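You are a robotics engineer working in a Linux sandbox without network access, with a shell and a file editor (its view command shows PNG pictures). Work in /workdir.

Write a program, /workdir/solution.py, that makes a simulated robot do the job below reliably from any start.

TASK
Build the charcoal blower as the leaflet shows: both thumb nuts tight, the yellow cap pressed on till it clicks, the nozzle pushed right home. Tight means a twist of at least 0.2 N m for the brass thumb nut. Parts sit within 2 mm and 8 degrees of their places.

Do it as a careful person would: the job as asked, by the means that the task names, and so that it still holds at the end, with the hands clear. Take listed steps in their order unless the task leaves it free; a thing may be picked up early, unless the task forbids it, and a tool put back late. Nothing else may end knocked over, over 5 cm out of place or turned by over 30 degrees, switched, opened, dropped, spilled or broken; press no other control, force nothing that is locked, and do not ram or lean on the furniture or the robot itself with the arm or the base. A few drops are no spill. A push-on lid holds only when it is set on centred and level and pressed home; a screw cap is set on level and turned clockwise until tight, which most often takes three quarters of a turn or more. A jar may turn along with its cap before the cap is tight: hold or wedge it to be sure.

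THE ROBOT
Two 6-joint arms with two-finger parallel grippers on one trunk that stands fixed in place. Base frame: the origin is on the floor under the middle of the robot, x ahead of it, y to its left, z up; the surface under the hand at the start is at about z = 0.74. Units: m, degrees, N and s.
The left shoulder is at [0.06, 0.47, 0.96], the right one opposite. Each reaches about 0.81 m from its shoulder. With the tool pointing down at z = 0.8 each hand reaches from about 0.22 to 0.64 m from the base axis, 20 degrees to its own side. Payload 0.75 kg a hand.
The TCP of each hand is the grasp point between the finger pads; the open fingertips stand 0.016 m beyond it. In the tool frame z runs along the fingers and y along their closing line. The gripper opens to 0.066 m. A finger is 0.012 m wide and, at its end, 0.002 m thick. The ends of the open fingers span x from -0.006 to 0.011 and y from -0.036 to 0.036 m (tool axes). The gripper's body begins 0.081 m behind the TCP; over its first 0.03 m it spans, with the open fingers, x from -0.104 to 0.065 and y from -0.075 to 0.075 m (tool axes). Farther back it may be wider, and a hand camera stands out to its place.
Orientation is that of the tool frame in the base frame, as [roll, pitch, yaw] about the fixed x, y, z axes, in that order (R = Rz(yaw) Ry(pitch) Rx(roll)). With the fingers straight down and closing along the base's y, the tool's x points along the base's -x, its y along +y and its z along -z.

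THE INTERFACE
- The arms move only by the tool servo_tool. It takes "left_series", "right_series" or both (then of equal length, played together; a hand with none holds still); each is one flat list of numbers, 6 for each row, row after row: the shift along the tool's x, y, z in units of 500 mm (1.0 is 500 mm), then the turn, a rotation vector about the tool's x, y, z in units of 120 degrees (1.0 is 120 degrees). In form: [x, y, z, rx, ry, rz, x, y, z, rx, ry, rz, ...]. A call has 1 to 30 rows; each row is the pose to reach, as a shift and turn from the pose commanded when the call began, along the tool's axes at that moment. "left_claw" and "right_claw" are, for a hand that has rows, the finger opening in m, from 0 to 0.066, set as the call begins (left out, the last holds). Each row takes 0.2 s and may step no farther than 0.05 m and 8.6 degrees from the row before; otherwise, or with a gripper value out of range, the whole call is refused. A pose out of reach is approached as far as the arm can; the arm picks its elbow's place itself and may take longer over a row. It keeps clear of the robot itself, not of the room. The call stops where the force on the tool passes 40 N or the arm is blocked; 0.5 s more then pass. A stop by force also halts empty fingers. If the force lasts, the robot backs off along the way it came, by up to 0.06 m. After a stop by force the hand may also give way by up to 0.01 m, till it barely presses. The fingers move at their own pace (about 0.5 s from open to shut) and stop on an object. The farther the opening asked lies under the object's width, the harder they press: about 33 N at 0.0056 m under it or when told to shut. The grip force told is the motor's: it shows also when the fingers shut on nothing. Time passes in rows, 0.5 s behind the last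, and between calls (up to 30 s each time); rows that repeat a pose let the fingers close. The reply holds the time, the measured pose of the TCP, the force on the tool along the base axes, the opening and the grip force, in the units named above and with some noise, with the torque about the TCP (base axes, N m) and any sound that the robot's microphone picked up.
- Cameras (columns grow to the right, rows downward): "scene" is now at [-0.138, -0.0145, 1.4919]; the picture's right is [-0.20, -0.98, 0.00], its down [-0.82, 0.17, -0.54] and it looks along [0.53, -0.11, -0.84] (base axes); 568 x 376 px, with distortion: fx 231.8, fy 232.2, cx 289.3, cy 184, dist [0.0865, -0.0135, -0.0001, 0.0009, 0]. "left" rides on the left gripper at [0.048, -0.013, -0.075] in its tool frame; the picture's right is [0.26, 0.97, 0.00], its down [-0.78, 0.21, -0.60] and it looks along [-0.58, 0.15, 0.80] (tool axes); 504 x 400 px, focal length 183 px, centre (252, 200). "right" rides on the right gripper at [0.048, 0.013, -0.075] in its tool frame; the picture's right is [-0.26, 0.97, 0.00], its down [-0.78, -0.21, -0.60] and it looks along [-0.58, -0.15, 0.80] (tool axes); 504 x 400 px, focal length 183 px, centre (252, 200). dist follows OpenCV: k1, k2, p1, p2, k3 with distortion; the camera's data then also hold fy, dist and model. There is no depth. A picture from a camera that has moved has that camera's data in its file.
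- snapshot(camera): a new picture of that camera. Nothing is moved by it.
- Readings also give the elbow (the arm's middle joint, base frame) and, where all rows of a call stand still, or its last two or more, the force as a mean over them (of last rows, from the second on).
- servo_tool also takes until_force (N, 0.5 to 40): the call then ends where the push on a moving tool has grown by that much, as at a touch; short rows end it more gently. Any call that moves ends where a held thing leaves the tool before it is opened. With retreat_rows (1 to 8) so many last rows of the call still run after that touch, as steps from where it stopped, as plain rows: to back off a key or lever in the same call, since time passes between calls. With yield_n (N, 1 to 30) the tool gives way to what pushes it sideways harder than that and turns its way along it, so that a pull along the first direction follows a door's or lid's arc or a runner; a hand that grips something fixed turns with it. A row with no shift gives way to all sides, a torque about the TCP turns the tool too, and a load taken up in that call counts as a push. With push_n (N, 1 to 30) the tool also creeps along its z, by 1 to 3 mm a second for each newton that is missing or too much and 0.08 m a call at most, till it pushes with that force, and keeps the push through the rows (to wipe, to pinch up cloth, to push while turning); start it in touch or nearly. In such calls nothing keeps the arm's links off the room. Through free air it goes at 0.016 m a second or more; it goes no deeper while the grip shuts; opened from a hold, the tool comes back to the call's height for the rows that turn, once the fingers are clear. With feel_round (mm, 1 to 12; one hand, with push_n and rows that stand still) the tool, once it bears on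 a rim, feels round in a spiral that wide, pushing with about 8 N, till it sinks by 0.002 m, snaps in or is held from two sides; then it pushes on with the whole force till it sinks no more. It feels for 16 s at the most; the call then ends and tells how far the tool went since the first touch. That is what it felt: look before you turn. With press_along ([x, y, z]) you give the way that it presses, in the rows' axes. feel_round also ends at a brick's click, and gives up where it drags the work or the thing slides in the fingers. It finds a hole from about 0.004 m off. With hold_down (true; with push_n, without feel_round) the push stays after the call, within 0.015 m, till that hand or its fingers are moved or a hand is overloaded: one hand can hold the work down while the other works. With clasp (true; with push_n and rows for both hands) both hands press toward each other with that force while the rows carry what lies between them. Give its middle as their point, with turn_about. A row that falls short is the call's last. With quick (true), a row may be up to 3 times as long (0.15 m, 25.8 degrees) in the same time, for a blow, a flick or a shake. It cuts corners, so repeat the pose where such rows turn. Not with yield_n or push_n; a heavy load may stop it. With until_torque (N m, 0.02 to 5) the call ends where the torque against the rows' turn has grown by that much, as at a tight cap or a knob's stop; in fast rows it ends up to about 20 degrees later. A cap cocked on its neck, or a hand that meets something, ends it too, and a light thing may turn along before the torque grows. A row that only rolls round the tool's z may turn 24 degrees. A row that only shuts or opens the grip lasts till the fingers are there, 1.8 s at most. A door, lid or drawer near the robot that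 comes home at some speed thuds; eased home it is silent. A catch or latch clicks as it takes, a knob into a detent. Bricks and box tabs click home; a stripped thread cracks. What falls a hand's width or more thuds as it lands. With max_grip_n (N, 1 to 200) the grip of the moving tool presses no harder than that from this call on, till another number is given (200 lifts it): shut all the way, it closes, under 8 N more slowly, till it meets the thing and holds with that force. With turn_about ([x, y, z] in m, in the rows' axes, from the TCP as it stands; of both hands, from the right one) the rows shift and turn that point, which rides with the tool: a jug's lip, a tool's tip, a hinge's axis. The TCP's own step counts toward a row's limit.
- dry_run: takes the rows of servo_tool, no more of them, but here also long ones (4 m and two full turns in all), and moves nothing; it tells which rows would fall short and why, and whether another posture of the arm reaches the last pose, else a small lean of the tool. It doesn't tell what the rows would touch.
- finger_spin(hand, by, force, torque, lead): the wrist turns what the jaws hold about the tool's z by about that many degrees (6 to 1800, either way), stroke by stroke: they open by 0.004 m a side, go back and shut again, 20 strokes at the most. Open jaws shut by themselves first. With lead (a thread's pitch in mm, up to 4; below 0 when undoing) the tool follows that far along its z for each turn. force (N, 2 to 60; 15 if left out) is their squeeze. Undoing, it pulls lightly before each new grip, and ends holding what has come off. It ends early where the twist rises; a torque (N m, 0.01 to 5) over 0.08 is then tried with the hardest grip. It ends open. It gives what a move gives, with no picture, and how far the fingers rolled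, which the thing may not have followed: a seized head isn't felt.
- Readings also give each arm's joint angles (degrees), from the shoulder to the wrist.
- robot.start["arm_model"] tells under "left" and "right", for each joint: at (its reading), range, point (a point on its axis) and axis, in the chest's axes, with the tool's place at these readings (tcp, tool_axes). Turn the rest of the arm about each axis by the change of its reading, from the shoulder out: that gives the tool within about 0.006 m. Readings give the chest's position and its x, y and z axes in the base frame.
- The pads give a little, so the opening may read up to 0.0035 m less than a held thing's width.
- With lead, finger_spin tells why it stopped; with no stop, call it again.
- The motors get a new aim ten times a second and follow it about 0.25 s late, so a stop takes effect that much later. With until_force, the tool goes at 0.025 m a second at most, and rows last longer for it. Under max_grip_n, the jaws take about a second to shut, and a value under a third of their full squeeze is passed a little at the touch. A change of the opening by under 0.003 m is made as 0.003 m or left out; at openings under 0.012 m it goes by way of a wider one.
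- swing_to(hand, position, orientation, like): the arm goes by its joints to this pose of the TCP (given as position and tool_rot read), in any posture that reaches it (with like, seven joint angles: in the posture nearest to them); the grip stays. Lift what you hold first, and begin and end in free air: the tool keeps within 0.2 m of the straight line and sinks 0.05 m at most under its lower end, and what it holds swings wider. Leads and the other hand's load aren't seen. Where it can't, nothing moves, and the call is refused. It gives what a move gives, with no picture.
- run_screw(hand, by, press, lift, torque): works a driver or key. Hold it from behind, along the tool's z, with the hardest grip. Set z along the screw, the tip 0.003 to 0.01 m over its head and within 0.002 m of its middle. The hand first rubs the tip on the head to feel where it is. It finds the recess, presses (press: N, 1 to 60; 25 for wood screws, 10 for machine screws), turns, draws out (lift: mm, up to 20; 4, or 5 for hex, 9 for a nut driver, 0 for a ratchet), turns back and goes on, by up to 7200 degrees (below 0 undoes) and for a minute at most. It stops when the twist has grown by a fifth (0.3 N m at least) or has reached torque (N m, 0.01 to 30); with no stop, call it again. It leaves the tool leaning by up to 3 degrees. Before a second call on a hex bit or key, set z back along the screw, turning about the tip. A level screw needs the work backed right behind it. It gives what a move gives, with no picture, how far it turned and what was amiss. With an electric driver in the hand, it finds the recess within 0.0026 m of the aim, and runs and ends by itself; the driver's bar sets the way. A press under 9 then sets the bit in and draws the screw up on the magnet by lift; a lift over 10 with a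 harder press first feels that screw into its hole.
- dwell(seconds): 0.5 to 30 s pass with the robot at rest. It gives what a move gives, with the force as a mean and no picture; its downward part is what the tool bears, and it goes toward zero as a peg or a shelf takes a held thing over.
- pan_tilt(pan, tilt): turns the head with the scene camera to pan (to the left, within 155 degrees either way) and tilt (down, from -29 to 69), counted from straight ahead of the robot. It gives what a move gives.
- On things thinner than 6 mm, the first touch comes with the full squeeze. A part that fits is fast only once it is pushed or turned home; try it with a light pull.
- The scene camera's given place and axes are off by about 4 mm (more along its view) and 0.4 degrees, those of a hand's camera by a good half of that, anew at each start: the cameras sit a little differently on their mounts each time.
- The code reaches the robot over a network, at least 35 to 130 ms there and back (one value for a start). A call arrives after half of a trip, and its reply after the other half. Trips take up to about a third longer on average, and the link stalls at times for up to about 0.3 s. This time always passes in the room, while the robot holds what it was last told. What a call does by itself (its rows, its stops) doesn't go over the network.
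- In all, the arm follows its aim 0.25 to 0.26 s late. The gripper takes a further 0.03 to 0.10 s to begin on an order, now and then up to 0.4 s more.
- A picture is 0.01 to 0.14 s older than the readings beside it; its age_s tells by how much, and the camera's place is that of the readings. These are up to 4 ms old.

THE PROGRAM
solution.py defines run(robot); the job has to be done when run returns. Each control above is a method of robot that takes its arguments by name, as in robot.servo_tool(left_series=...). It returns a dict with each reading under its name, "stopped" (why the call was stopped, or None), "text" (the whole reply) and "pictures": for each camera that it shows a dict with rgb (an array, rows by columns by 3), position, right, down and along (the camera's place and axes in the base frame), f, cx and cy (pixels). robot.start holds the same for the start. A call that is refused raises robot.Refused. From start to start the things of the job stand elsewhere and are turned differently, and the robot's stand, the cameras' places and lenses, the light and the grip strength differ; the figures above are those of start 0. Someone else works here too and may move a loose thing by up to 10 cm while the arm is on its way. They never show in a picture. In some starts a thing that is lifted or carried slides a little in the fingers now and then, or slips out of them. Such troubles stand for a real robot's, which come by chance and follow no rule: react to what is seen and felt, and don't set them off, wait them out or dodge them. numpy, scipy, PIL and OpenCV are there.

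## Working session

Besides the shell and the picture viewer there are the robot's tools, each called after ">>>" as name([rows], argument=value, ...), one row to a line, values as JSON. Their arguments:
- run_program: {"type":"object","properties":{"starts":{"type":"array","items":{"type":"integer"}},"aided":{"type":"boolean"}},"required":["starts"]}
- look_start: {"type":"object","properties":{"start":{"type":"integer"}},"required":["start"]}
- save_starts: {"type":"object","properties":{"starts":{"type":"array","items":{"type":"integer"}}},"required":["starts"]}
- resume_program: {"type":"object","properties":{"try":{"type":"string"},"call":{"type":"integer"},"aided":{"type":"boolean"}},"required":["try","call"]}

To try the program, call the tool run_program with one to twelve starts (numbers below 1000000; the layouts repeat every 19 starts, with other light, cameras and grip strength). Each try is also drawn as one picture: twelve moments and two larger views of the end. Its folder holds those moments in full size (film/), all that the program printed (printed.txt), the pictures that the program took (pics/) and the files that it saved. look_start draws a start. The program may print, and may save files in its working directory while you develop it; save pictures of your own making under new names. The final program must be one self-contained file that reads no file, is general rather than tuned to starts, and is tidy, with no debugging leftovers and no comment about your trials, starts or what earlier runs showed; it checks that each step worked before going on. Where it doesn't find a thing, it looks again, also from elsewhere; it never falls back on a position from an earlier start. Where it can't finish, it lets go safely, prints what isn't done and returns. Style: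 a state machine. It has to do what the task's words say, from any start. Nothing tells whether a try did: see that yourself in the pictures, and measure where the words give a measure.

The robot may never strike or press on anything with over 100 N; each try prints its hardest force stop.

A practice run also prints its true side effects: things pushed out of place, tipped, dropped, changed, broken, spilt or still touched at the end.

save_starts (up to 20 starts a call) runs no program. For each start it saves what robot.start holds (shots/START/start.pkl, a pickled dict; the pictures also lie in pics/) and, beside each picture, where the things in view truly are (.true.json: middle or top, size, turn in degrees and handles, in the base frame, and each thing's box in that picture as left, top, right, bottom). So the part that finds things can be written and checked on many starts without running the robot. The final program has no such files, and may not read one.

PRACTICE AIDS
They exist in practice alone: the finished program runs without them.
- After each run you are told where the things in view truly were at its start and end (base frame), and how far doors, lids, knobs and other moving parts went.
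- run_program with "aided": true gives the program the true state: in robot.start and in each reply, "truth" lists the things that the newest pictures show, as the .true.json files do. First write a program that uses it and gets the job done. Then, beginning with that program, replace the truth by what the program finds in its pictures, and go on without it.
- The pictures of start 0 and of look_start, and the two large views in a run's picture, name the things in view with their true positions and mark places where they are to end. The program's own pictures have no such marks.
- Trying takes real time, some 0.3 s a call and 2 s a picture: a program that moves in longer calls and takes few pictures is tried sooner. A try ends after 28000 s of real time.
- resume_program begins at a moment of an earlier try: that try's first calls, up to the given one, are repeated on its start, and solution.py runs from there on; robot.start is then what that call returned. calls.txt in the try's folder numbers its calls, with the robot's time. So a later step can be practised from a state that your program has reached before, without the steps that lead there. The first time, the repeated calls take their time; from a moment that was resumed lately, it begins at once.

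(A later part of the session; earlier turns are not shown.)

```bash
cd /workdir && cat src/30_fit.py src/40_arm.py
```

```text
# ---------------------------------------------------------------- fitting shapes to pictures

class View:
    """A picture of a hand's camera. Poses and points here are in the camera's frame."""

    def __init__(self, picture):
        self.rgb = np.asarray(picture["rgb"])
        self.focal = float(picture["f"])
        self.centre = np.array([picture["cx"], picture["cy"]]) - 0.5
        self.size = np.array(self.rgb.shape[1::-1])
        self.tones = cv2.GaussianBlur(255 * (self.rgb.astype(np.float32) / 255) ** 0.8, (0, 0), 0.6)
        logs = np.log(cv2.GaussianBlur(self.rgb.astype(np.float32), (0, 0), 0.8) + 6)
        self.colours = np.dstack([logs[..., 0] - logs[..., 1], logs[..., 2] - logs[..., 1], logs[..., 1]])
        self.maps = {}

    def project(self, points):
        return self.centre + self.focal * points[..., :2] / np.maximum(points[..., 2:], 1e-3)

    def rays(self, pixels):
        flat = (np.asarray(pixels, float) - self.centre) / self.focal
        return np.concatenate([flat, np.ones(flat.shape[:-1] + (1,))], -1)

    def sample(self, pixels):
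        pixels = pixels.astype(np.float32)
        return cv2.remap(self.tones, pixels[..., 0], pixels[..., 1], cv2.INTER_CUBIC, borderMode=cv2.BORDER_REPLICATE)

    def edge_maps(self, blur):
        """For eight directions, how strong an edge across that direction each pixel has near it."""
        if not self.maps:
            dx, dy = (cv2.Sobel(self.tones, cv2.CV_32F, *order, scale=1 / 8) for order in ((1, 0), (0, 1)))
            across = [np.linalg.norm(cv2.addWeighted(dx, cos, dy, sin, 0), axis=2)
                      for cos, sin in (polar(1, 22.5 * k) for k in range(8))]
            clear = [np.maximum(across[k] - 1.5 * across[k - 4], 0) ** 2 for k in range(8)]
            self.maps[0] = [c / (c + 8.0 ** 2) for c in clear]
        if blur not in self.maps:
            self.maps[blur] = np.array([cv2.GaussianBlur(m, (0, 0), blur) for m in self.maps[0]])
        return self.maps[blur]


def unhidden(points, screens):
    """Which points lie behind none of the screens: (shape, pose, margin)."""
    free = np.ones(len(points), bool)
    for shape, place, margin in screens:
        into = inverse(place)
        free[free] = ~shape.hides(apply(into, points[free]), into[:3, 3], margin)
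    return free


class Outline:
    """The edge points that a shape at some pose shows in a view."""

    def __init__(self, view, shape, place, screens):
        self.view = view
        points, strokes = shape.edges(inverse(place)[:3, 3])
        ends = [view.project(apply(place, points + s * strokes)) for s in (-0.5, 0.5)]
        along, pixels = ends[1] - ends[0], (ends[0] + ends[1]) / 2
        length = np.linalg.norm(along, axis=1)
        keep = (pixels > 3).all(1) & (pixels < view.size - 4).all(1) & (length > 0.2)
        keep[keep] = unhidden(apply(place, points[keep]), [(shape, place, -0.15 * MM)] + screens)
        self.points, self.pixels, self.length = points[keep], pixels[keep], np.minimum(length[keep], 4.0)
        self.along = along[keep] / length[keep, None]
        self.normal = self.along[:, ::-1] * (1, -1)
        self.bins = np.round(np.degrees(np.arctan2(self.normal[:, 1], self.normal[:, 0])) / 22.5).astype(int) % 8
        self.place, self.extent = place, float(self.length.sum())

    def search(self, reach):
        """Find the picture's edge across each point, within reach pixels."""
        if not len(self.pixels):
            self.found, self.weight, self.offset, self.contrast = self.pixels, self.length, self.length, self.length
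            return self
        steps = np.arange(-math.ceil(reach + 1.5), math.ceil(reach + 1.5) + 0.1, 0.5)
        line = self.pixels[:, None] + steps[:, None] * self.normal[:, None]
        sides = [self.view.sample(line + s * self.along[:, None]) for s in (-1.0, 0.0, 1.0)]
        profile = sum(sides) / 3
        across = np.linalg.norm(profile[:, 2:] - profile[:, :-2], axis=2)
        lengthwise = np.linalg.norm(sides[2] - sides[0], axis=2)[:, 2:-2] / 2
        before, here, after = across[:, :-2], across[:, 1:-1], across[:, 2:]
        strength = np.maximum(here - 0.7 * lengthwise, 0)
        merit = np.sqrt(strength) * np.exp(-0.5 * (steps[2:-2] / (0.7 * reach)) ** 2)
        merit *= (here >= before) & (here > after) & (np.abs(steps[2:-2]) <= reach)
        pick = np.arange(len(merit)), merit.argmax(1)
        bend = np.minimum(before[pick] - 2 * here[pick] + after[pick], -1e-6)
        self.offset = steps[2:-2][pick[1]] + np.clip(0.25 * (before[pick] - after[pick]) / bend, -0.5, 0.5)
        self.contrast = strength[pick] * (merit[pick] > 0)
        self.found = self.pixels + self.offset[:, None] * self.normal
        self.weight = self.length / 3 * self.contrast ** 2 / (self.contrast ** 2 + 12.0 ** 2)
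        return self

    def misses(self, place):
        """How far the points lie from their edges at this pose, and how that changes with its twist."""
        seen = apply(place, self.points)
        slope = np.c_[self.normal, -(self.normal * seen[:, :2]).sum(1) / seen[:, 2]]
        slope = (slope * self.view.focal / seen[:, 2:]) @ place[:3, :3]
        return ((self.view.project(seen) - self.found) * self.normal).sum(1), np.c_[slope, np.cross(self.points, slope)]

    def support(self):
        """The share of the outline that lies on an edge of the picture."""
        agree = np.exp(-0.5 * (self.offset / 0.7) ** 2) * np.clip(self.contrast / 10, 0, 1)
        return float(agree @ self.length / (self.extent + 10))

    def best_shift(self, blur, reach):
        """The shift in the picture that lays the outline best on edges, with its score."""
        width, maps = 2 * reach + 1, self.view.edge_maps(blur)
        some = slice(None, None, 1 + len(self.pixels) // 300)
        bins, length = self.bins[some], self.length[some]
        spots = np.round(self.pixels[some]).astype(int)[:, :, None] + np.arange(-reach, reach + 1)
        columns, rows = spots[:, 0].clip(0, self.view.size[0] - 1), spots[:, 1].clip(0, self.view.size[1] - 1)
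        total = np.zeros((width, width))
        for k, strength in enumerate(maps):
            these = bins == k
            total += np.tensordot(length[these], strength[rows[these, :, None], columns[these, None, :]], 1)
        row, column = np.unravel_index(total.argmax(), total.shape)
        return total.max() / (length.sum() + 10), np.array([column, row], float) - reach

    def likely_poses(self, doubt):
        """Up to three distinct poses within the doubt that lay the outline well on edges, drawn ever more finely."""
        some = slice(None, None, 1 + len(self.pixels) // 200)
        points, bins, length = self.points[some], self.bins[some], self.length[some]
        root, dice = np.linalg.cholesky(doubt), np.random.default_rng(0)

        def pixels_at(draws):
            twists = draws @ root.T
            moved = points @ rotation_of(twists[:, 3:]).transpose(0, 2, 1) + twists[:, None, :3]
            return self.view.project(apply(self.place, moved))

        scatter = math.sqrt(((pixels_at(np.eye(6)) - self.pixels[some]) ** 2).mean((1, 2)).sum())
        if scatter < 1:
            return []
        draws, width = 1.3 * dice.standard_normal((int(np.clip(150 * scatter, 300, 2000)), 6)), 1.0
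        for stage in range(4):
            pixels = pixels_at(draws)
            spots = np.round(pixels).astype(int).clip(0, self.view.size - 1)
            maps = self.view.edge_maps(int(np.clip(round(scatter * width / 3), 1, 4)))
            scores = maps[bins, spots[..., 1], spots[..., 0]] @ length * np.exp(-0.006 * (draws ** 2).sum(1))
            order, width = np.argsort(-scores), width * 0.4
            if stage < 3:
                kept = draws[order[:30 >> stage]]
                draws = np.vstack([kept, np.repeat(kept, 15 << stage, 0)])
                draws[len(kept):] += width * dice.standard_normal((len(draws) - len(kept), 6))
        chosen = []
        for k in order[:150]:
            if len(chosen) < 3 and all(np.abs(pixels[k] - pixels[other]).mean() > 1.5 for other in chosen):
                chosen.append(k)
        return [moved_by(self.place, root @ draws[k]) for k in chosen]


class Match:
    """A shape's pose, fitted to a view's edges from a first guess, and drawn toward what was expected."""

    def __init__(self, view, shape, screens, guess, expected, doubt, reaches):
        self.place, self.prior, stiffness = guess, doubt, np.linalg.inv(doubt)
        for reach in reaches:
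            outline = Outline(view, shape, self.place, screens).search(reach)
            for width in (0.8, 0.5, 0.3):
                misses, rows = outline.misses(self.place)
                weight = outline.weight / (1 + (misses / (width * reach)) ** 2) ** 2 / (0.5 * reach) ** 2
                self.doubt = np.linalg.inv(stiffness + rows.T @ (rows * weight[:, None]))
                pull = stiffness @ twist_between(self.place, expected) - rows.T @ (misses * weight)
                self.place = moved_by(self.place, self.doubt @ pull)
        self.outline = Outline(view, shape, self.place, screens).search(1.5)
        self.support = self.outline.support()
        self.step = twist_between(expected, self.place)
        self.surprise = math.sqrt(self.step @ stiffness @ self.step)


def silhouette(view, shape, place, screens):
    """A mask of the pixels where the shape shows."""
    corners = view.project(apply(place, shape.corners))
    low, high = (np.clip(p, 0, view.size - 1).astype(int) for p in (corners.min(0), corners.max(0) + 1))
    pixels = np.mgrid[low[0]:high[0], low[1]:high[1]].reshape(2, -1).T
    rays, depth = view.rays(pixels), apply(place, shape.corners)[:, 2]
    keep = ~unhidden(rays * depth.max(), [(shape, place, 0.0)])
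    keep[keep] = unhidden(rays[keep] * depth.min(), screens)
    mask = np.zeros(view.rgb.shape[:2], np.uint8)
    mask[pixels[keep, 1], pixels[keep, 0]] = 1
    return mask

# ---------------------------------------------------------------- the arms

SHOULDERS = {"left": np.array([0.06, 0.47, 0.96]), "right": np.array([0.06, -0.47, 0.96])}
UPPER_ARM, FOREARM, HAND = np.array([0.06, 0.0, 0.3]), 0.3, 0.2
WRIST_TO_TOOL = turn("y", 90)
JOINT_RANGE = np.array([(-170, 170), (-100, 68), (17, 170), (-150, 150), (8, 123), (-170, 170)])
JOINT_STIFFNESS = np.array([43, 265, 227, 10, 37, 10.4])
OPEN = 0.066


def pose_at(side, q):
    """The tool's pose for waist, shoulder, elbow, forearm roll, wrist pitch and wrist roll."""
    upper = turn("z", q[0]) @ turn("y", q[1])
    fore = upper @ turn("y", q[2] - 90)
    rotation = fore @ turn("x", q[3]) @ turn("y", q[4]) @ turn("x", q[5]) @ WRIST_TO_TOOL
    return pose(SHOULDERS[side] + upper @ UPPER_ARM + FOREARM * fore[:, 0] + HAND * rotation[:, 2], rotation)


def joints_at(side, tool):
    """The joint angles for a pose; one that is too far gives the stretched arm."""
    wrist = tool[:3, 3] - HAND * tool[:3, 2] - SHOULDERS[side]
    upper, span = norm(UPPER_ARM), min(norm(wrist), norm(UPPER_ARM) + FOREARM)
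    crook = math.degrees(math.atan2(UPPER_ARM[0], UPPER_ARM[2]))
    bend, lift = (math.degrees(math.acos(np.clip(c, -1, 1))) for c in (
        (span ** 2 - upper ** 2 - FOREARM ** 2) / (2 * upper * FOREARM),
        (span ** 2 + upper ** 2 - FOREARM ** 2) / (2 * upper * span)))
    waist, elbow = heading(wrist), bend + crook
    shoulder = math.degrees(math.atan2(norm(wrist[:2]), wrist[2])) - lift - crook
    own = (turn("z", waist) @ turn("y", shoulder + elbow - 90)).T @ tool[:3, :3]
    roll, pitch = heading((-own[2, 2], own[1, 2])), math.degrees(math.acos(np.clip(own[0, 2], -1, 1)))
    closing = (turn("x", roll) @ turn("y", pitch)).T @ own[:, 1]
    return np.array([waist, shoulder, elbow, roll, pitch, heading(closing[1:])])


def joint_rates(side, q):
    """The tool's twist for one degree of each joint, as columns."""
    here = pose_at(side, q)
    return np.array([twist_between(here, pose_at(side, q + 0.01 * step)) for step in np.eye(6)]).T * 100


def pointing_down(bearing, lean=0.0, spin=0.0):
    """Tool axes with the fingers down, leaning out along the bearing, and spun about themselves."""
    return turn("z", bearing) @ turn("y", 180 - lean) @ turn("z", spin)


class Linkage(Node):
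    """The tool's pose by the motors' readings, with the joints' zeros and the shoulder's place unknown."""

    SIGMA = np.array([1.2, 0.7, 0.7, 3.5, 2.5, 3.5, 5 * MM, 5 * MM, 3 * MM])

    def __init__(self, side):
        super().__init__()
        self.side, self.errors, self.q = side, np.zeros(9), np.zeros(6)

    def nudge(self, step):
        self.errors = self.errors + step
        self.local = self.pose_at(self.q)

    def rates(self):
        return np.c_[joint_rates(self.side, self.q + self.errors[:6]), np.r_[self.local[:3, :3].T, np.zeros((3, 3))]]

    def pose_at(self, q):
        return shifted(pose_at(self.side, q + self.errors[:6]), self.errors[6:])

    def joints_at(self, tool):
        return joints_at(self.side, shifted(tool, -self.errors[6:])) - self.errors[:6]


def within_reach(q, margin=0.0):
    return bool(((q > JOINT_RANGE[:, 0] + margin) & (q < JOINT_RANGE[:, 1] - margin)).all())


def sweep(side, first, last, share):
    """The pose part of the way from first to last, on an arc round the shoulder."""
    ends = []
    for tool in (first, last):
        offset = tool[:3, 3] - SHOULDERS[side]
        axes = pointing_down(heading(offset)).T @ tool[:3, :3]
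        axis = np.cross(UP, axes[:, 2])
        lean = axis / max(norm(axis), 1e-12) * math.asin(min(1.0, norm(axis)))
        ends.append(np.r_[heading(offset), norm(offset[:2]), offset[2], yaw_of(rotation_of(-lean) @ axes), lean])
    bearing, radius, height, spin, *lean = ends[0] + share * (ends[1] - ends[0])
    return pose(SHOULDERS[side] + (*polar(radius, bearing), height),
                pointing_down(bearing) @ rotation_of(lean) @ turn("z", spin))


class Arm:
    """One arm. It learns how far each joint trails its command, and where the tool truly is."""

    UNMODELLED = spread(1.2, 0.3)
    ROW_UNITS = np.repeat([0.5, math.radians(120)], 3)

    def __init__(self, rig, side, belief):
        self.rig, self.side, self.belief = rig, side, belief
        self.shoulder, self.held = SHOULDERS[side], None
        self.sag = np.array([0.0, 1.1, 0.35, 0.0, 0.15, 0.0])
        self.slack = np.array([0.27, 0.6, 0.3, 0.08, 0.05, 0.15])
        self.linkage = belief.reset(Linkage(side), Linkage.SIGMA)
        self.tool = belief.reset(Node(parent=self.linkage), self.UNMODELLED)
        self.take(rig.robot.start)
        self.command = pose_at(side, self.q)
        picture = rig.robot.start["pictures"][side]
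        axes = Rotation.from_matrix(np.array([picture[k] for k in ("right", "down", "along")]).T).as_matrix()
        mount = inverse(self.command) @ pose(picture["position"], axes)
        self.camera = belief.reset(Node(mount, self.tool), spread(2.2, 0.2))

    @property
    def q(self):
        return self.linkage.q

    @property
    def pose(self):
        return self.tool.world

    def take(self, reply):
        """Note a reply's readings. What was seen of the tool's true pose fades as the arm moves."""
        self.gap, self.force = reply[self.side + "_finger_gap"], np.array(reply[self.side + "_ft_force"])
        self.twist = reply[self.side + "_moment"][2]
        axes = Rotation.from_euler("xyz", reply[self.side + "_tool_rot"], degrees=True).as_matrix()
        q = joints_at(self.side, pose(reply[self.side + "_position"], axes))
        keep = math.exp(-norm(q - self.q) / 80)
        self.linkage.q, self.linkage.local = q, self.linkage.pose_at(q)
        self.tool.local = moved_by(np.eye(4), keep * twist_between(np.eye(4), self.tool.local))
        self.belief.loosen(self.tool, self.UNMODELLED * math.sqrt(1 - keep ** 2), keep)

    def joints_for(self, target):
        return self.linkage.joints_at(target @ inverse(self.tool.local))

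    def aim(self, q, way=0.0):
        """The command that brings the joints to q when they come this way (signs)."""
        return pose_at(self.side, q - self.sag + self.slack * way)

    def learn(self, way):
        surprise = np.clip(joints_at(self.side, self.command) - self.q - (self.slack * way - self.sag), -1, 1)
        self.sag -= 0.55 * surprise * np.abs(way)
        self.slack = np.clip(self.slack + 0.15 * surprise * way, 0.02, 1.0)

    def swing(self, command):
        """Go to a command given outright, which also tells anew what the arm is commanded to."""
        angles = Rotation.from_matrix(command[:3, :3]).as_euler("xyz", degrees=True)
        self.command = command
        self.rig.call("swing_to", hand=self.side, position=command[:3, 3].tolist(), orientation=angles.tolist())

    def play(self, commands, claw=None, **options):
        """Play these commands, one for each row, as far as nothing stops the arm; gives the last reply."""
        if claw is not None:
            options[self.side + "_claw"] = float(np.clip(claw, 0, OPEN))
        for first in range(0, len(commands), 30):
            batch = commands[first:first + 30]
            rows = np.array([twist_between(self.command, command) for command in batch]) / self.ROW_UNITS
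            reply = self.rig.call("servo_tool", **{self.side + "_series": rows.ravel().tolist()}, **options)
            self.command = batch[-1]
            if reply["stopped"]:
                self.command = pose_at(self.side, self.q)
                break
        return reply

    def go(self, *targets, pace=0.04, **options):
        """Move through the targets, by at most pace in a row."""
        here, q, way, commands = self.pose, self.q, np.zeros(6), [self.command]
        for target in targets:
            step = twist_between(here, target)
            count = math.ceil(max(norm(step[:3]) / pace, norm(step[3:]) / (3 * pace), 1))
            for k in range(1, count + 1):
                following = self.joints_for(sweep(self.side, here, target, k / count))
                way, q = np.clip(way + (following - q) / 0.25, -1, 1), following
                commands += short_steps(commands[-1], self.aim(q, way))
            here = target
        reply = self.play(commands[1:] + commands[-1:], **options)
        if not reply["stopped"]:
            self.learn(way)
        return reply

    def settle(self, target, point=np.zeros(3), within=0.5 * MM, tries=10):
        """Bring a point of the tool to its place at the target, last by the joints that stick least."""
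        readiness = np.array([0.3, 0.25, 0.12, 1.0, 1.0, 1.0])
        into = carry_twist(pose(-point)) / spread(np.array([0.2, 0.2, 0.5]), np.array([0.6, 0.6, 0.3]))[:, None]
        for _ in range(tries):
            miss = into @ twist_between(self.pose, target)
            if norm(miss[:3]) * 0.2 * MM < within and norm(miss[3:]) < 2:
                return True
            rates = into @ joint_rates(self.side, self.q)
            ease = readiness * max(1.0, 0.2 * norm(miss[:3]), 0.6 * norm(miss[3:])) ** 2
            step = np.linalg.solve(rates.T @ rates + np.diag(ease ** -2 / 4), rates.T @ miss)
            way = np.clip(step / 0.06, -1, 1)
            command = self.aim(self.q + step * min(1.0, 3 / norm(step)), way)
            self.play(short_steps(self.command, command) + [command])
            self.learn(way)
        return False

    def lean_on(self, target, most=0.03):
        """Add to the command what the loaded joints still lack of the target."""
        step = self.joints_for(target) - self.q
        step *= min(1.0, most / norm((joint_rates(self.side, self.q) @ step)[:3]))
        command = pose_at(self.side, joints_at(self.side, self.command) + step)
        return self.play(short_steps(self.command, command, 0.008) + [command])

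    def push(self, target, point, force):
        """Aim for the target, and as far beyond it as the soft joints need to give this force at a point."""
        speeds = (carry_twist(pose(-point)) @ joint_rates(self.side, self.q))[:3]
        twists = (self.pose[:3, :3].T @ force) @ speeds * math.degrees(1)
        give = np.degrees(twists / JOINT_STIFFNESS)
        command = self.aim(self.joints_for(target) + give, np.clip(give / self.slack, -1, 1))
        return self.play(short_steps(self.command, command, 0.012) + [command] * 2)

    @contextlib.contextmanager
    def in_touch(self):
        """Keep what a load does to the joints apart from their own sag, and end with the arm relaxed."""
        free = self.sag.copy(), self.slack.copy()
        try:
            yield
        finally:
            self.sag, self.slack = free
            self.play(short_steps(self.command, self.aim(self.q), 0.015))

    def roll(self, degrees, pace=22.0, **options):
        """Turn the wrist alone, clockwise as seen from behind the hand."""
        count = math.ceil(max(abs(degrees) / pace, 1))
        return self.play([self.command @ level(0, 0, 0, degrees * k / count) for k in range(1, count + 1)], **options)

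    def grip(self, opening, **options):
        return self.play([self.command] * 3, claw=opening, **options)


def short_steps(first, last, pace=0.048):
    """Poses up to last, in steps that a row may take."""
    step = twist_between(first, last)
    count = math.ceil(max(norm(step[:3]) / pace, norm(step[3:]) / 0.145, 1))
    return [moved_by(first, step * k / count) for k in range(1, count + 1)]


class Rig:
    """The robot's controls, with both arms kept up to date."""

    def __init__(self, robot, belief):
        self.robot = robot
        self.arms = [Arm(self, side, belief) for side in SHOULDERS]

    def call(self, control, **arguments):
        reply = getattr(self.robot, control)(**arguments)
        for arm in self.arms:
            if arm.side + "_position" in reply:
                arm.take(reply)
        return reply

    def other(self, arm):
        return self.arms[1 - self.arms.index(arm)]
```

```bash
cd /workdir && cat src/50_sight.py src/60_plan.py
```

```text
# ---------------------------------------------------------------- seeing the parts

TABLE = 0.74
TABLE_EDGES = ((0.225, 0.80), (-0.56, 0.62))
NUDGE = spread(np.array([8, 8, 0]), np.array([0, 0, 7]))


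class Part(Node):
    def __init__(self, name, make_shape, tints, period):
        super().__init__()
        self.name, self.shape, self.period = name, make_shape(), period
        self.tints = [list(TINTS).index(t) for t in tints]
        corners = self.shape.corners
        self.middle = (corners.min(0) + corners.max(0)) / 2
        self.radius = float(np.linalg.norm(corners[:, :2] - self.middle[:2], axis=1).max())
        self.surface = self.shape.surface()
        self.known, self.match = False, None

    @property
    def centre(self):
        return apply(self.world, self.middle)

    @property
    def lying(self):
        return self.known and self.parent is None

    def footprint(self, place=None):
        return apply(self.world if place is None else place, self.shape.corners)[:, :2]

    def area(self, place, focal):
        """How many pixels the part would cover at this pose if nothing hid it."""
        seen = apply(place, self.shape.corners)
        flat = seen[:, :2] / np.maximum(seen[:, 2:], 1e-3)
        low, size = flat.min(0), np.ptp(flat, axis=0)
        rays = np.c_[low + size * (np.mgrid[0:20, 0:20].reshape(2, -1).T + 0.5) / 20, np.ones(400)]
        return 1 + (~unhidden(rays * seen[:, 2].max(), [(self.shape, place, 0.0)])).mean() * size.prod() * focal ** 2


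class Sight:
    """Keeps track of the parts, and of the arms' errors, by the hands' pictures."""

    def __init__(self, belief, arms):
        self.belief, self.arms = belief, arms
        self.parts = {entry[0]: belief.reset(Part(*entry), spread(1, 1)) for entry in KIT}
        self.wood, self.looks = {}, {arm: 0 for arm in arms}

    def look(self, arm, picture):
        """Take in a picture: follow the known parts that it shows and seek those that are lost."""
        view = View(picture)
        view.camera, view.explained = arm.camera, np.zeros(view.rgb.shape[:2], bool)
        view.hands = [(fingers_shape(a.gap), a.tool) for a in self.arms]
        if self.looks[arm] < 3 and arm.gap > OPEN - 0.5 * MM:
            self.find_fingers(view, arm)
        self.looks[arm] += 1
        self.read_colours(view, arm)
        for part in self.parts.values():
            part.match = self.follow(view, part) if part.known else None
        self.discover(view)
        return view

    def screens(self, view, part=None):
        into = inverse(view.camera.world)
        screens = [(shape, into @ node.world, 1.2 * MM) for shape, node in view.hands]
        if part is None:
            return screens
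        here = part.centre - view.camera.world[:3, 3]
        for other in self.parts.values():
            there = other.centre - view.camera.world[:3, 3]
            apart = norm(np.cross(here, there)) / norm(here)
            if other.known and other is not part and apart < 1.5 * (part.radius + other.radius) + 20 * MM:
                screens.append((other.shape, into @ other.world, 0.3 * MM))
        return screens

    def find_fingers(self, view, arm):
        """The fingers' edges tell how the camera sits on its mount."""
        expected = inverse(arm.camera.local)
        doubt = self.belief.doubt(arm.tool, arm.camera) + np.diag(spread(0.4, 0.1) ** 2)
        size = np.sqrt(np.diag(doubt)[:3])
        guesses = [expected @ pose(size * (x, y, z)) for x in (-1, 1) for y in (-1, 1) for z in (-1, 1)]
        shape = fingers_shape(arm.gap)
        best = max((Match(view, shape, [], guess, expected, doubt, (8, 5, 3, 2, 1.5)) for guess in guesses),
                   key=lambda match: match.support)
        if best.support > 0.5:
            self.belief.update(arm.tool, arm.camera, best.step, doubt, best.doubt)

    def read_colours(self, view, arm):
        """Mark where the table may show, and give each pixel the tint that is nearest to it."""
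        pixels = np.mgrid[0:view.size[1]:4, 0:view.size[0]:4][::-1].reshape(2, -1).T
        spots = self.on_table(view, pixels)
        free = unhidden(view.rays(pixels), [(s, p, 2.5 * MM) for s, p, _ in self.screens(view)])
        for axis, (low, high) in enumerate(TABLE_EDGES):
            free &= (spots[:, axis] > low) & (spots[:, axis] < high)
        coarse = free.reshape(-1, math.ceil(view.size[0] / 4)).astype(np.uint8)
        view.table = cv2.resize(coarse, tuple(view.size), interpolation=cv2.INTER_NEAREST) > 0
        colours = view.colours[view.table][:, :2]
        woody = colours[(np.abs(colours - self.wood.get(arm, (0.16, -0.32))) < (0.13, 0.18)).all(1)]
        if len(woody) > 8000 or arm not in self.wood:
            self.wood[arm] = np.median(woody, 0) if len(woody) else np.array([0.16, -0.32])
        own = (view.colours[..., :2] - self.wood[arm]).astype(np.float32)
        view.tints = np.argmin([(own[..., 0] - a) ** 2 + 0.4 * (own[..., 1] - b) ** 2 for a, b in TINTS.values()], 0)

    @staticmethod
    def on_table(view, pixels, height=0.0):
        camera = view.camera.world
        rays = view.rays(pixels) @ camera[:3, :3].T
        return camera[:3, 3] + rays * (TABLE + height - camera[2, 3]) / np.minimum(rays[..., 2:], -1e-6)

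    def fit(self, view, part, slack=np.zeros(6)):
        """The part's best match within what is doubted of its pose, or None if too little of it shows."""
        expected = inverse(view.camera.world) @ part.world
        middle = apply(expected, part.middle)
        if middle[2] < 0.03 or norm(middle) > 0.6:
            return None
        scale, screens = view.focal / middle[2], self.screens(view, part)
        size, outline = part.radius * scale, Outline(view, part.shape, expected, screens)
        if outline.extent < max(25.0, 1.5 * size):
            return None
        depth = expected[:3, :3].T @ middle * 0.25 / size
        doubt = self.belief.doubt(part, view.camera) + np.diag(slack ** 2)
        doubt += np.diag(np.r_[np.ones(3) * 0.2 / scale, np.array([0.4, 0.4, 0.15]) / size] ** 2)
        doubt[:3, :3] += np.outer(depth, depth)
        reaches = (4, 3, 2, 1.5) if size > 25 else (2.5, 2, 1.5)
        best = max((Match(view, part.shape, screens, guess, expected, doubt, reaches)
                    for guess in [expected] + outline.likely_poses(doubt)),
                   key=lambda match: match.support - 0.003 * match.surprise ** 2)
        best.mask = silhouette(view, part.shape, best.place, screens)
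        core = cv2.erode(best.mask, np.ones((3, 3))) > 0
        best.colour = np.isin(view.tints[core], part.tints).sum() / (core.sum() + 1)
        best.share = best.mask.sum() / part.area(best.place, view.focal)
        best.good = best.support > 0.3 and best.surprise < 6 and (best.colour > 0.6 or best.support > 0.55)
        return best

    def accept(self, view, part, match):
        self.belief.update(part, view.camera, match.step, match.prior, match.doubt)
        view.explained |= cv2.dilate(match.mask, np.ones((7, 7))) > 0
        return match

    def follow(self, view, part):
        """Correct a known part's pose. One that fits badly may have been nudged, or be gone."""
        match = self.fit(view, part)
        if match and match.support < 0.6 and part.lying and match.share > 0.4:
            nudged = self.fit(view, part, NUDGE)
            if nudged.good and nudged.support > max(0.5, match.support + 0.15):
                self.belief.loosen(part, NUDGE)
                match = nudged
        if match and match.good:
            return self.accept(view, part, match)
        if match and part.lying and match.share > 0.7 and match.colour < 0.5:
            part.known = False
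        return None

    def discover(self, view):
        """Give each patch of colour that no part explains to the lost part that fits it best."""
        for tint in {part.tints[0] for part in self.parts.values() if not part.known}:
            patches = ((view.tints == tint) & view.table & ~view.explained).astype(np.uint8)
            patches = cv2.morphologyEx(patches, cv2.MORPH_OPEN, np.ones((3, 3)))
            count, labels, stats, centres = cv2.connectedComponentsWithStats(patches)
            for k in sorted(range(1, count), key=lambda k: -stats[k, cv2.CC_STAT_AREA]):
                lost = [p for p in self.parts.values() if not p.known and p.tints[0] == tint]
                last = {part: part.local for part in lost}
                trials = [(self.try_patch(view, part, labels == k, centres[k]), part) for part in lost]
                trials = [(match, part) for match, part in trials if match]
                if trials:
                    match, found = max(trials, key=lambda trial: trial[0].merit)
                    found.known, found.match = True, self.accept(view, found, match)
                    del last[found]
                for part, local in last.items():
                    part.local = local

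    def try_patch(self, view, part, patch, centre):
        """Lay the part on the patch; the match if it explains the patch well."""
        into = inverse(view.camera.world)
        spot = self.on_table(view, centre, part.middle[2] / 2)
        guess = into @ level(*(spot - part.middle)[:2], TABLE)
        scale = view.focal / apply(guess, part.middle)[2]
        if not 0.2 < patch.sum() / part.area(guess, view.focal) < 2.0 or part.radius * scale < 4.5:
            return None
        reach = round(3 + 0.35 * part.radius * scale)
        guesses = first_guesses(view, part, self.screens(view), guess, part.period / 2, reach) or [guess]
        found = view.camera.world @ guesses[0]
        part.local = level(*self.on_table(view, view.project(guesses[0][:3, 3]))[:2], TABLE, yaw_of(found))
        self.belief.reset(part, spread(np.array([15, 15, 0.2]), np.array([0.2, 0.2, 4.0])))
        match = self.fit(view, part)
        if not match or match.share < 0.75:
            return None
        around = [cv2.dilate(match.mask, np.ones((n, n))) > 0 for n in (5, 9)]
        covered = (patch & around[0]).sum() / patch.sum()
        apart = (view.tints[around[1] & ~around[0]] == 0).mean()
        match.merit = match.colour * covered * (0.5 + match.support)
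        if match.colour < 0.75 or covered < 0.9 or apart < 0.5 or match.support < 0.3:
            return None
        return match


def first_guesses(view, part, screens, expected, swing, reach):
    """Poses turned by up to swing degrees and shifted by up to reach pixels, the likeliest first."""
    scale = view.focal / apply(expected, part.middle)[2]
    step = 3.0 if part.period < 360 else 5.0
    turns = np.arange(-(swing // step), swing // step + 1) * step
    if len(turns) == 1 and reach < 2:
        return []
    blur = float(np.clip(round(part.radius * scale / 40), 1, 3))
    scored = []
    for degrees in turns:
        guess = expected @ pose(part.middle, turn("z", degrees)) @ pose(-part.middle)
        score, shift = Outline(view, part.shape, guess, screens).best_shift(blur, reach)
        scored.append((score, shifted(guess, np.append(shift / scale, 0))))
    scores = [score for score, _ in scored]
    peaks = [entry for k, entry in enumerate(scored) if entry[0] >= max(scores[max(k - 1, 0):k + 2])]
    return [guess for _, guess in sorted(peaks, key=lambda entry: -entry[0])]

# ---------------------------------------------------------------- choosing grips and places

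PAD = np.array([4.0, 0.0, 12.0]) * MM
APPROACH = 0.07
LEANS = (0, 12, 22, 30, 38, 45)
ANY_WAY = range(0, 360, 15)


def either_way(*facings):
    return [facing + half for facing in facings for half in (0, 180)]


class Handle(NamedTuple):
    """Where a part is gripped, in mm: the spot between the pads, its width, and the ways the hand may face.
    A rough one serves only to move the part on the table."""
    spot: tuple
    width: float
    facings: list
    play: float = 14
    rough: bool = False


HANDLES = {
    "case": [Handle((*polar(57.5, a), 27), 5, either_way(a + 90), 16)
             for a in (35, 55, 75, 95, 115, 168, 178, 188, 262, 275)],
    "bush": [Handle((0, 0, 5.3), 16, ANY_WAY)],
    "fan": [Handle((0, 0, 34), 22.8, ANY_WAY)],
    "plate": [Handle((*TALL_AXLE, 8.5), 14, ANY_WAY), Handle((*SHORT_AXLE, 11), 7.9, ANY_WAY, 18, True)],
    "nut": [Handle((0, 0, 8.5), 25.4, ANY_WAY)],
    "other nut": [Handle((0, 0, 8.5), 25.4, ANY_WAY)],
    "cream gear": [Handle((0, 0, 14), 22.8, ANY_WAY)],
    "red gear": [Handle((0, 0, 14), 16.2, either_way(0, 90)),
                 Handle((0, 0, 14), 16.2, either_way(-25, 25, 65, 115), 22, True)],
    "crank": [Handle((0, 0, 4.8), 31.8, either_way(-20, 0, 20)), Handle((55.2, 0, 20), 18, ANY_WAY, 14, True)],
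    "cap": [Handle((0, 0, 7), 22.2, ANY_WAY)],
    "nozzle": [Handle((38, 0, 17), 35, either_way(0), 18)]
    + [Handle((x, 0, 29), 35, either_way(-38, -20, 20, 38), 31, True) for x in (18, 40)],
}


class Grip:
    """One way for an arm to hold a part; tool is the tool's pose in the part's frame."""

    def __init__(self, arm, part, handle, facing, lean):
        self.arm, self.part, self.facing, self.lean = arm, part, facing, lean
        self.spot, self.width = np.array(handle.spot) * MM, handle.width * MM
        self.opening, self.rough = min(OPEN, self.width + handle.play * MM), handle.rough
        self.round = handle.facings is ANY_WAY
        self.tool = pose(self.spot, pointing_down(facing, lean)) @ pose(-PAD)

    def askew(self, place):
        """By how much the hand faces away from straight out from its shoulder."""
        return wrap(yaw_of(place) + self.facing - heading(apply(place, self.spot) - self.arm.shoulder))

    def turned(self, place, degrees):
        """The part's pose, turned about the gripped spot."""
        return place @ pose(self.spot, turn("z", degrees)) @ pose(-self.spot)


def at_height(tool, height):
    return shifted(tool, (height - tool[2, 3]) * UP)


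def backed_off(tool, distance):
    return tool @ pose((0, 0, -distance))


DIRECTIONS = np.array([polar(1, a) for a in range(0, 360, 10)]).T


def gap_between(first, second):
    """The gap between the convex outlines of two sets of points on the table."""
    return float(((second @ DIRECTIONS).min(0) - (first @ DIRECTIONS).max(0)).max())


class Planner:
    PARKING = [(x, y) for x in np.arange(0.27, 0.56, 0.02) for y in np.arange(-0.40, 0.33, 0.02)]

    def __init__(self, arms, parts):
        self.arms, self.parts = arms, parts

    def obstacles(self, *left_out):
        """Points on all parts that stand in the room."""
        held = [arm.held.part for arm in self.arms if arm.held]
        return np.vstack([np.zeros((0, 3))] + [apply(part.world, part.surface) for part in self.parts.values()
                                               if part.known and part not in held and part not in left_out])

    @staticmethod
    def clearance(tool, opening, points):
        local = apply(inverse(tool), points)
        return hand_shape(round(opening, 3)).distance(local[(np.abs(local[:, :2]) < 0.14).all(1)])

    def cost(self, grip, place, points):
        """How awkward the grip is with its part at this place; infinite if it can't be had."""
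        tool = place @ grip.tool
        q = grip.arm.joints_for(tool)
        if not within_reach(q, np.array([5, 1.5, 8, 8, 5, 8])) or abs(grip.askew(place)) > 140:
            return math.inf
        if not within_reach(grip.arm.joints_for(backed_off(tool, APPROACH)), 1):
            return math.inf
        own = self.clearance(tool, grip.opening, apply(place, grip.part.surface))
        room = min(self.clearance(backed_off(tool, d), grip.opening, points) for d in (0, APPROACH / 2, APPROACH))
        if own < 0 or room < 1 * MM:
            return math.inf
        strain = (q[3] / 60) ** 2 + (q[5] / 90) ** 2 + max(0, 45 - q[2]) / 6 + max(0, q[1] - 60) / 3
        return grip.lean / 15 + 2 * grip.rough + strain + max(0, 12 - room / MM) / 2

    def grips(self, part, leans):
        """The grips by which the part can be taken where it is, with their costs, the best first."""
        points = self.obstacles(part)
        grips = [Grip(arm, part, handle, facing, lean) for arm in self.arms
                 for handle in HANDLES[part.name] for facing in handle.facings for lean in leans]
        rated = [(self.cost(grip, part.world, points), grip) for grip in grips]
        return sorted((entry for entry in rated if entry[0] < math.inf), key=lambda entry: entry[0])

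    def transfer(self, part, goals):
        """The best grip to bring the part to one of the goals, and that goal; or None."""
        points, best = self.obstacles(part), (math.inf, None)
        for cost, grip in self.grips(part, (0,)):
            for goal in goals * (not grip.rough):
                if cost < best[0] and (total := cost + self.cost(grip, goal, points)) < best[0]:
                    best = total, (grip, goal)
        return best[1]

    def drawing(self, part, goal):
        """The best grip to slide the part to the goal: one on the side that leads; or None."""
        points, way = self.obstacles(part), heading(goal[:3, 3] - part.world[:3, 3]) - yaw_of(part.world)
        rated = [(cost + self.cost(grip, goal, points) + abs(wrap(heading(grip.spot) - way)) / 10, grip)
                 for cost, grip in self.grips(part, LEANS)]
        cost, grip = min(rated, key=lambda entry: entry[0], default=(math.inf, None))
        return grip if cost < math.inf else None

    def parking(self, part, takers, keep_free):
        """A grip and a free place for the part, from where one of the takers can take it upright; or None."""
        points = self.obstacles(part)
        others = [other.footprint() for other in self.parts.values() if other.lying and other is not part]
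        firsts = {}
        for cost, grip in self.grips(part, LEANS):
            firsts.setdefault((grip.arm, grip.lean), (cost, grip))
        offers = []
        for cost, grip in firsts.values():
            start = apply(part.world, grip.spot)
            for spot in self.PARKING:
                reach = min(norm(spot - arm.shoulder[:2]) for arm in takers)
                if 0.3 < reach < 0.535:
                    place = shifted(part.world, (*(spot - start[:2]), 0))
                    worth = cost + 8 * norm(spot - start[:2]) + 25 * max(0, reach - 0.49)
                    offers += [(worth + abs(a) / 40, grip, place, a) for a in (0, -40, 40)]
        best = math.inf, None
        for worth, grip, place, askew in sorted(offers, key=lambda offer: offer[0]):
            if worth > best[0] - 0.5:
                break
            place = grip.turned(place, askew - grip.askew(place))
            footprint = part.footprint(place)
            if footprint[:, 0].min() < TABLE_EDGES[0][0] + 0.015:
                continue
            room = min(gap_between(footprint, other) for other in others + keep_free)
            if room > 0.02 and (total := worth + self.cost(grip, place, points) + max(0, 0.04 - room) * 100) < best[0]:
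                best = total, (grip, place)
        return best[1]

    def passing_height(self, arm, first, last):
        """The lowest height at which the hand, with what it holds, passes from over first to over last."""
        points, shape = self.obstacles(), None
        height = max(first[2, 3], last[2, 3])
        if arm.held:
            shape = Shape().hull(apply(arm.held.part.local, arm.held.part.shape.corners) / MM)
        while height < TABLE + 0.2:
            ends = [at_height(tool, height) for tool in (first, last)]
            count = 2 + round(norm(ends[1][:3, 3] - ends[0][:3, 3]) / 0.02 + norm(twist_between(*ends)[3:]) / 0.3)
            path = [sweep(arm.side, *ends, k / count) for k in range(1, count)]
            if all(self.clearance(tool, arm.gap, points) > 0.015
                   and not (shape and shape.distance(apply(inverse(tool), points)) < 0.015) for tool in path):
                break
            height += 0.015
        return height
```

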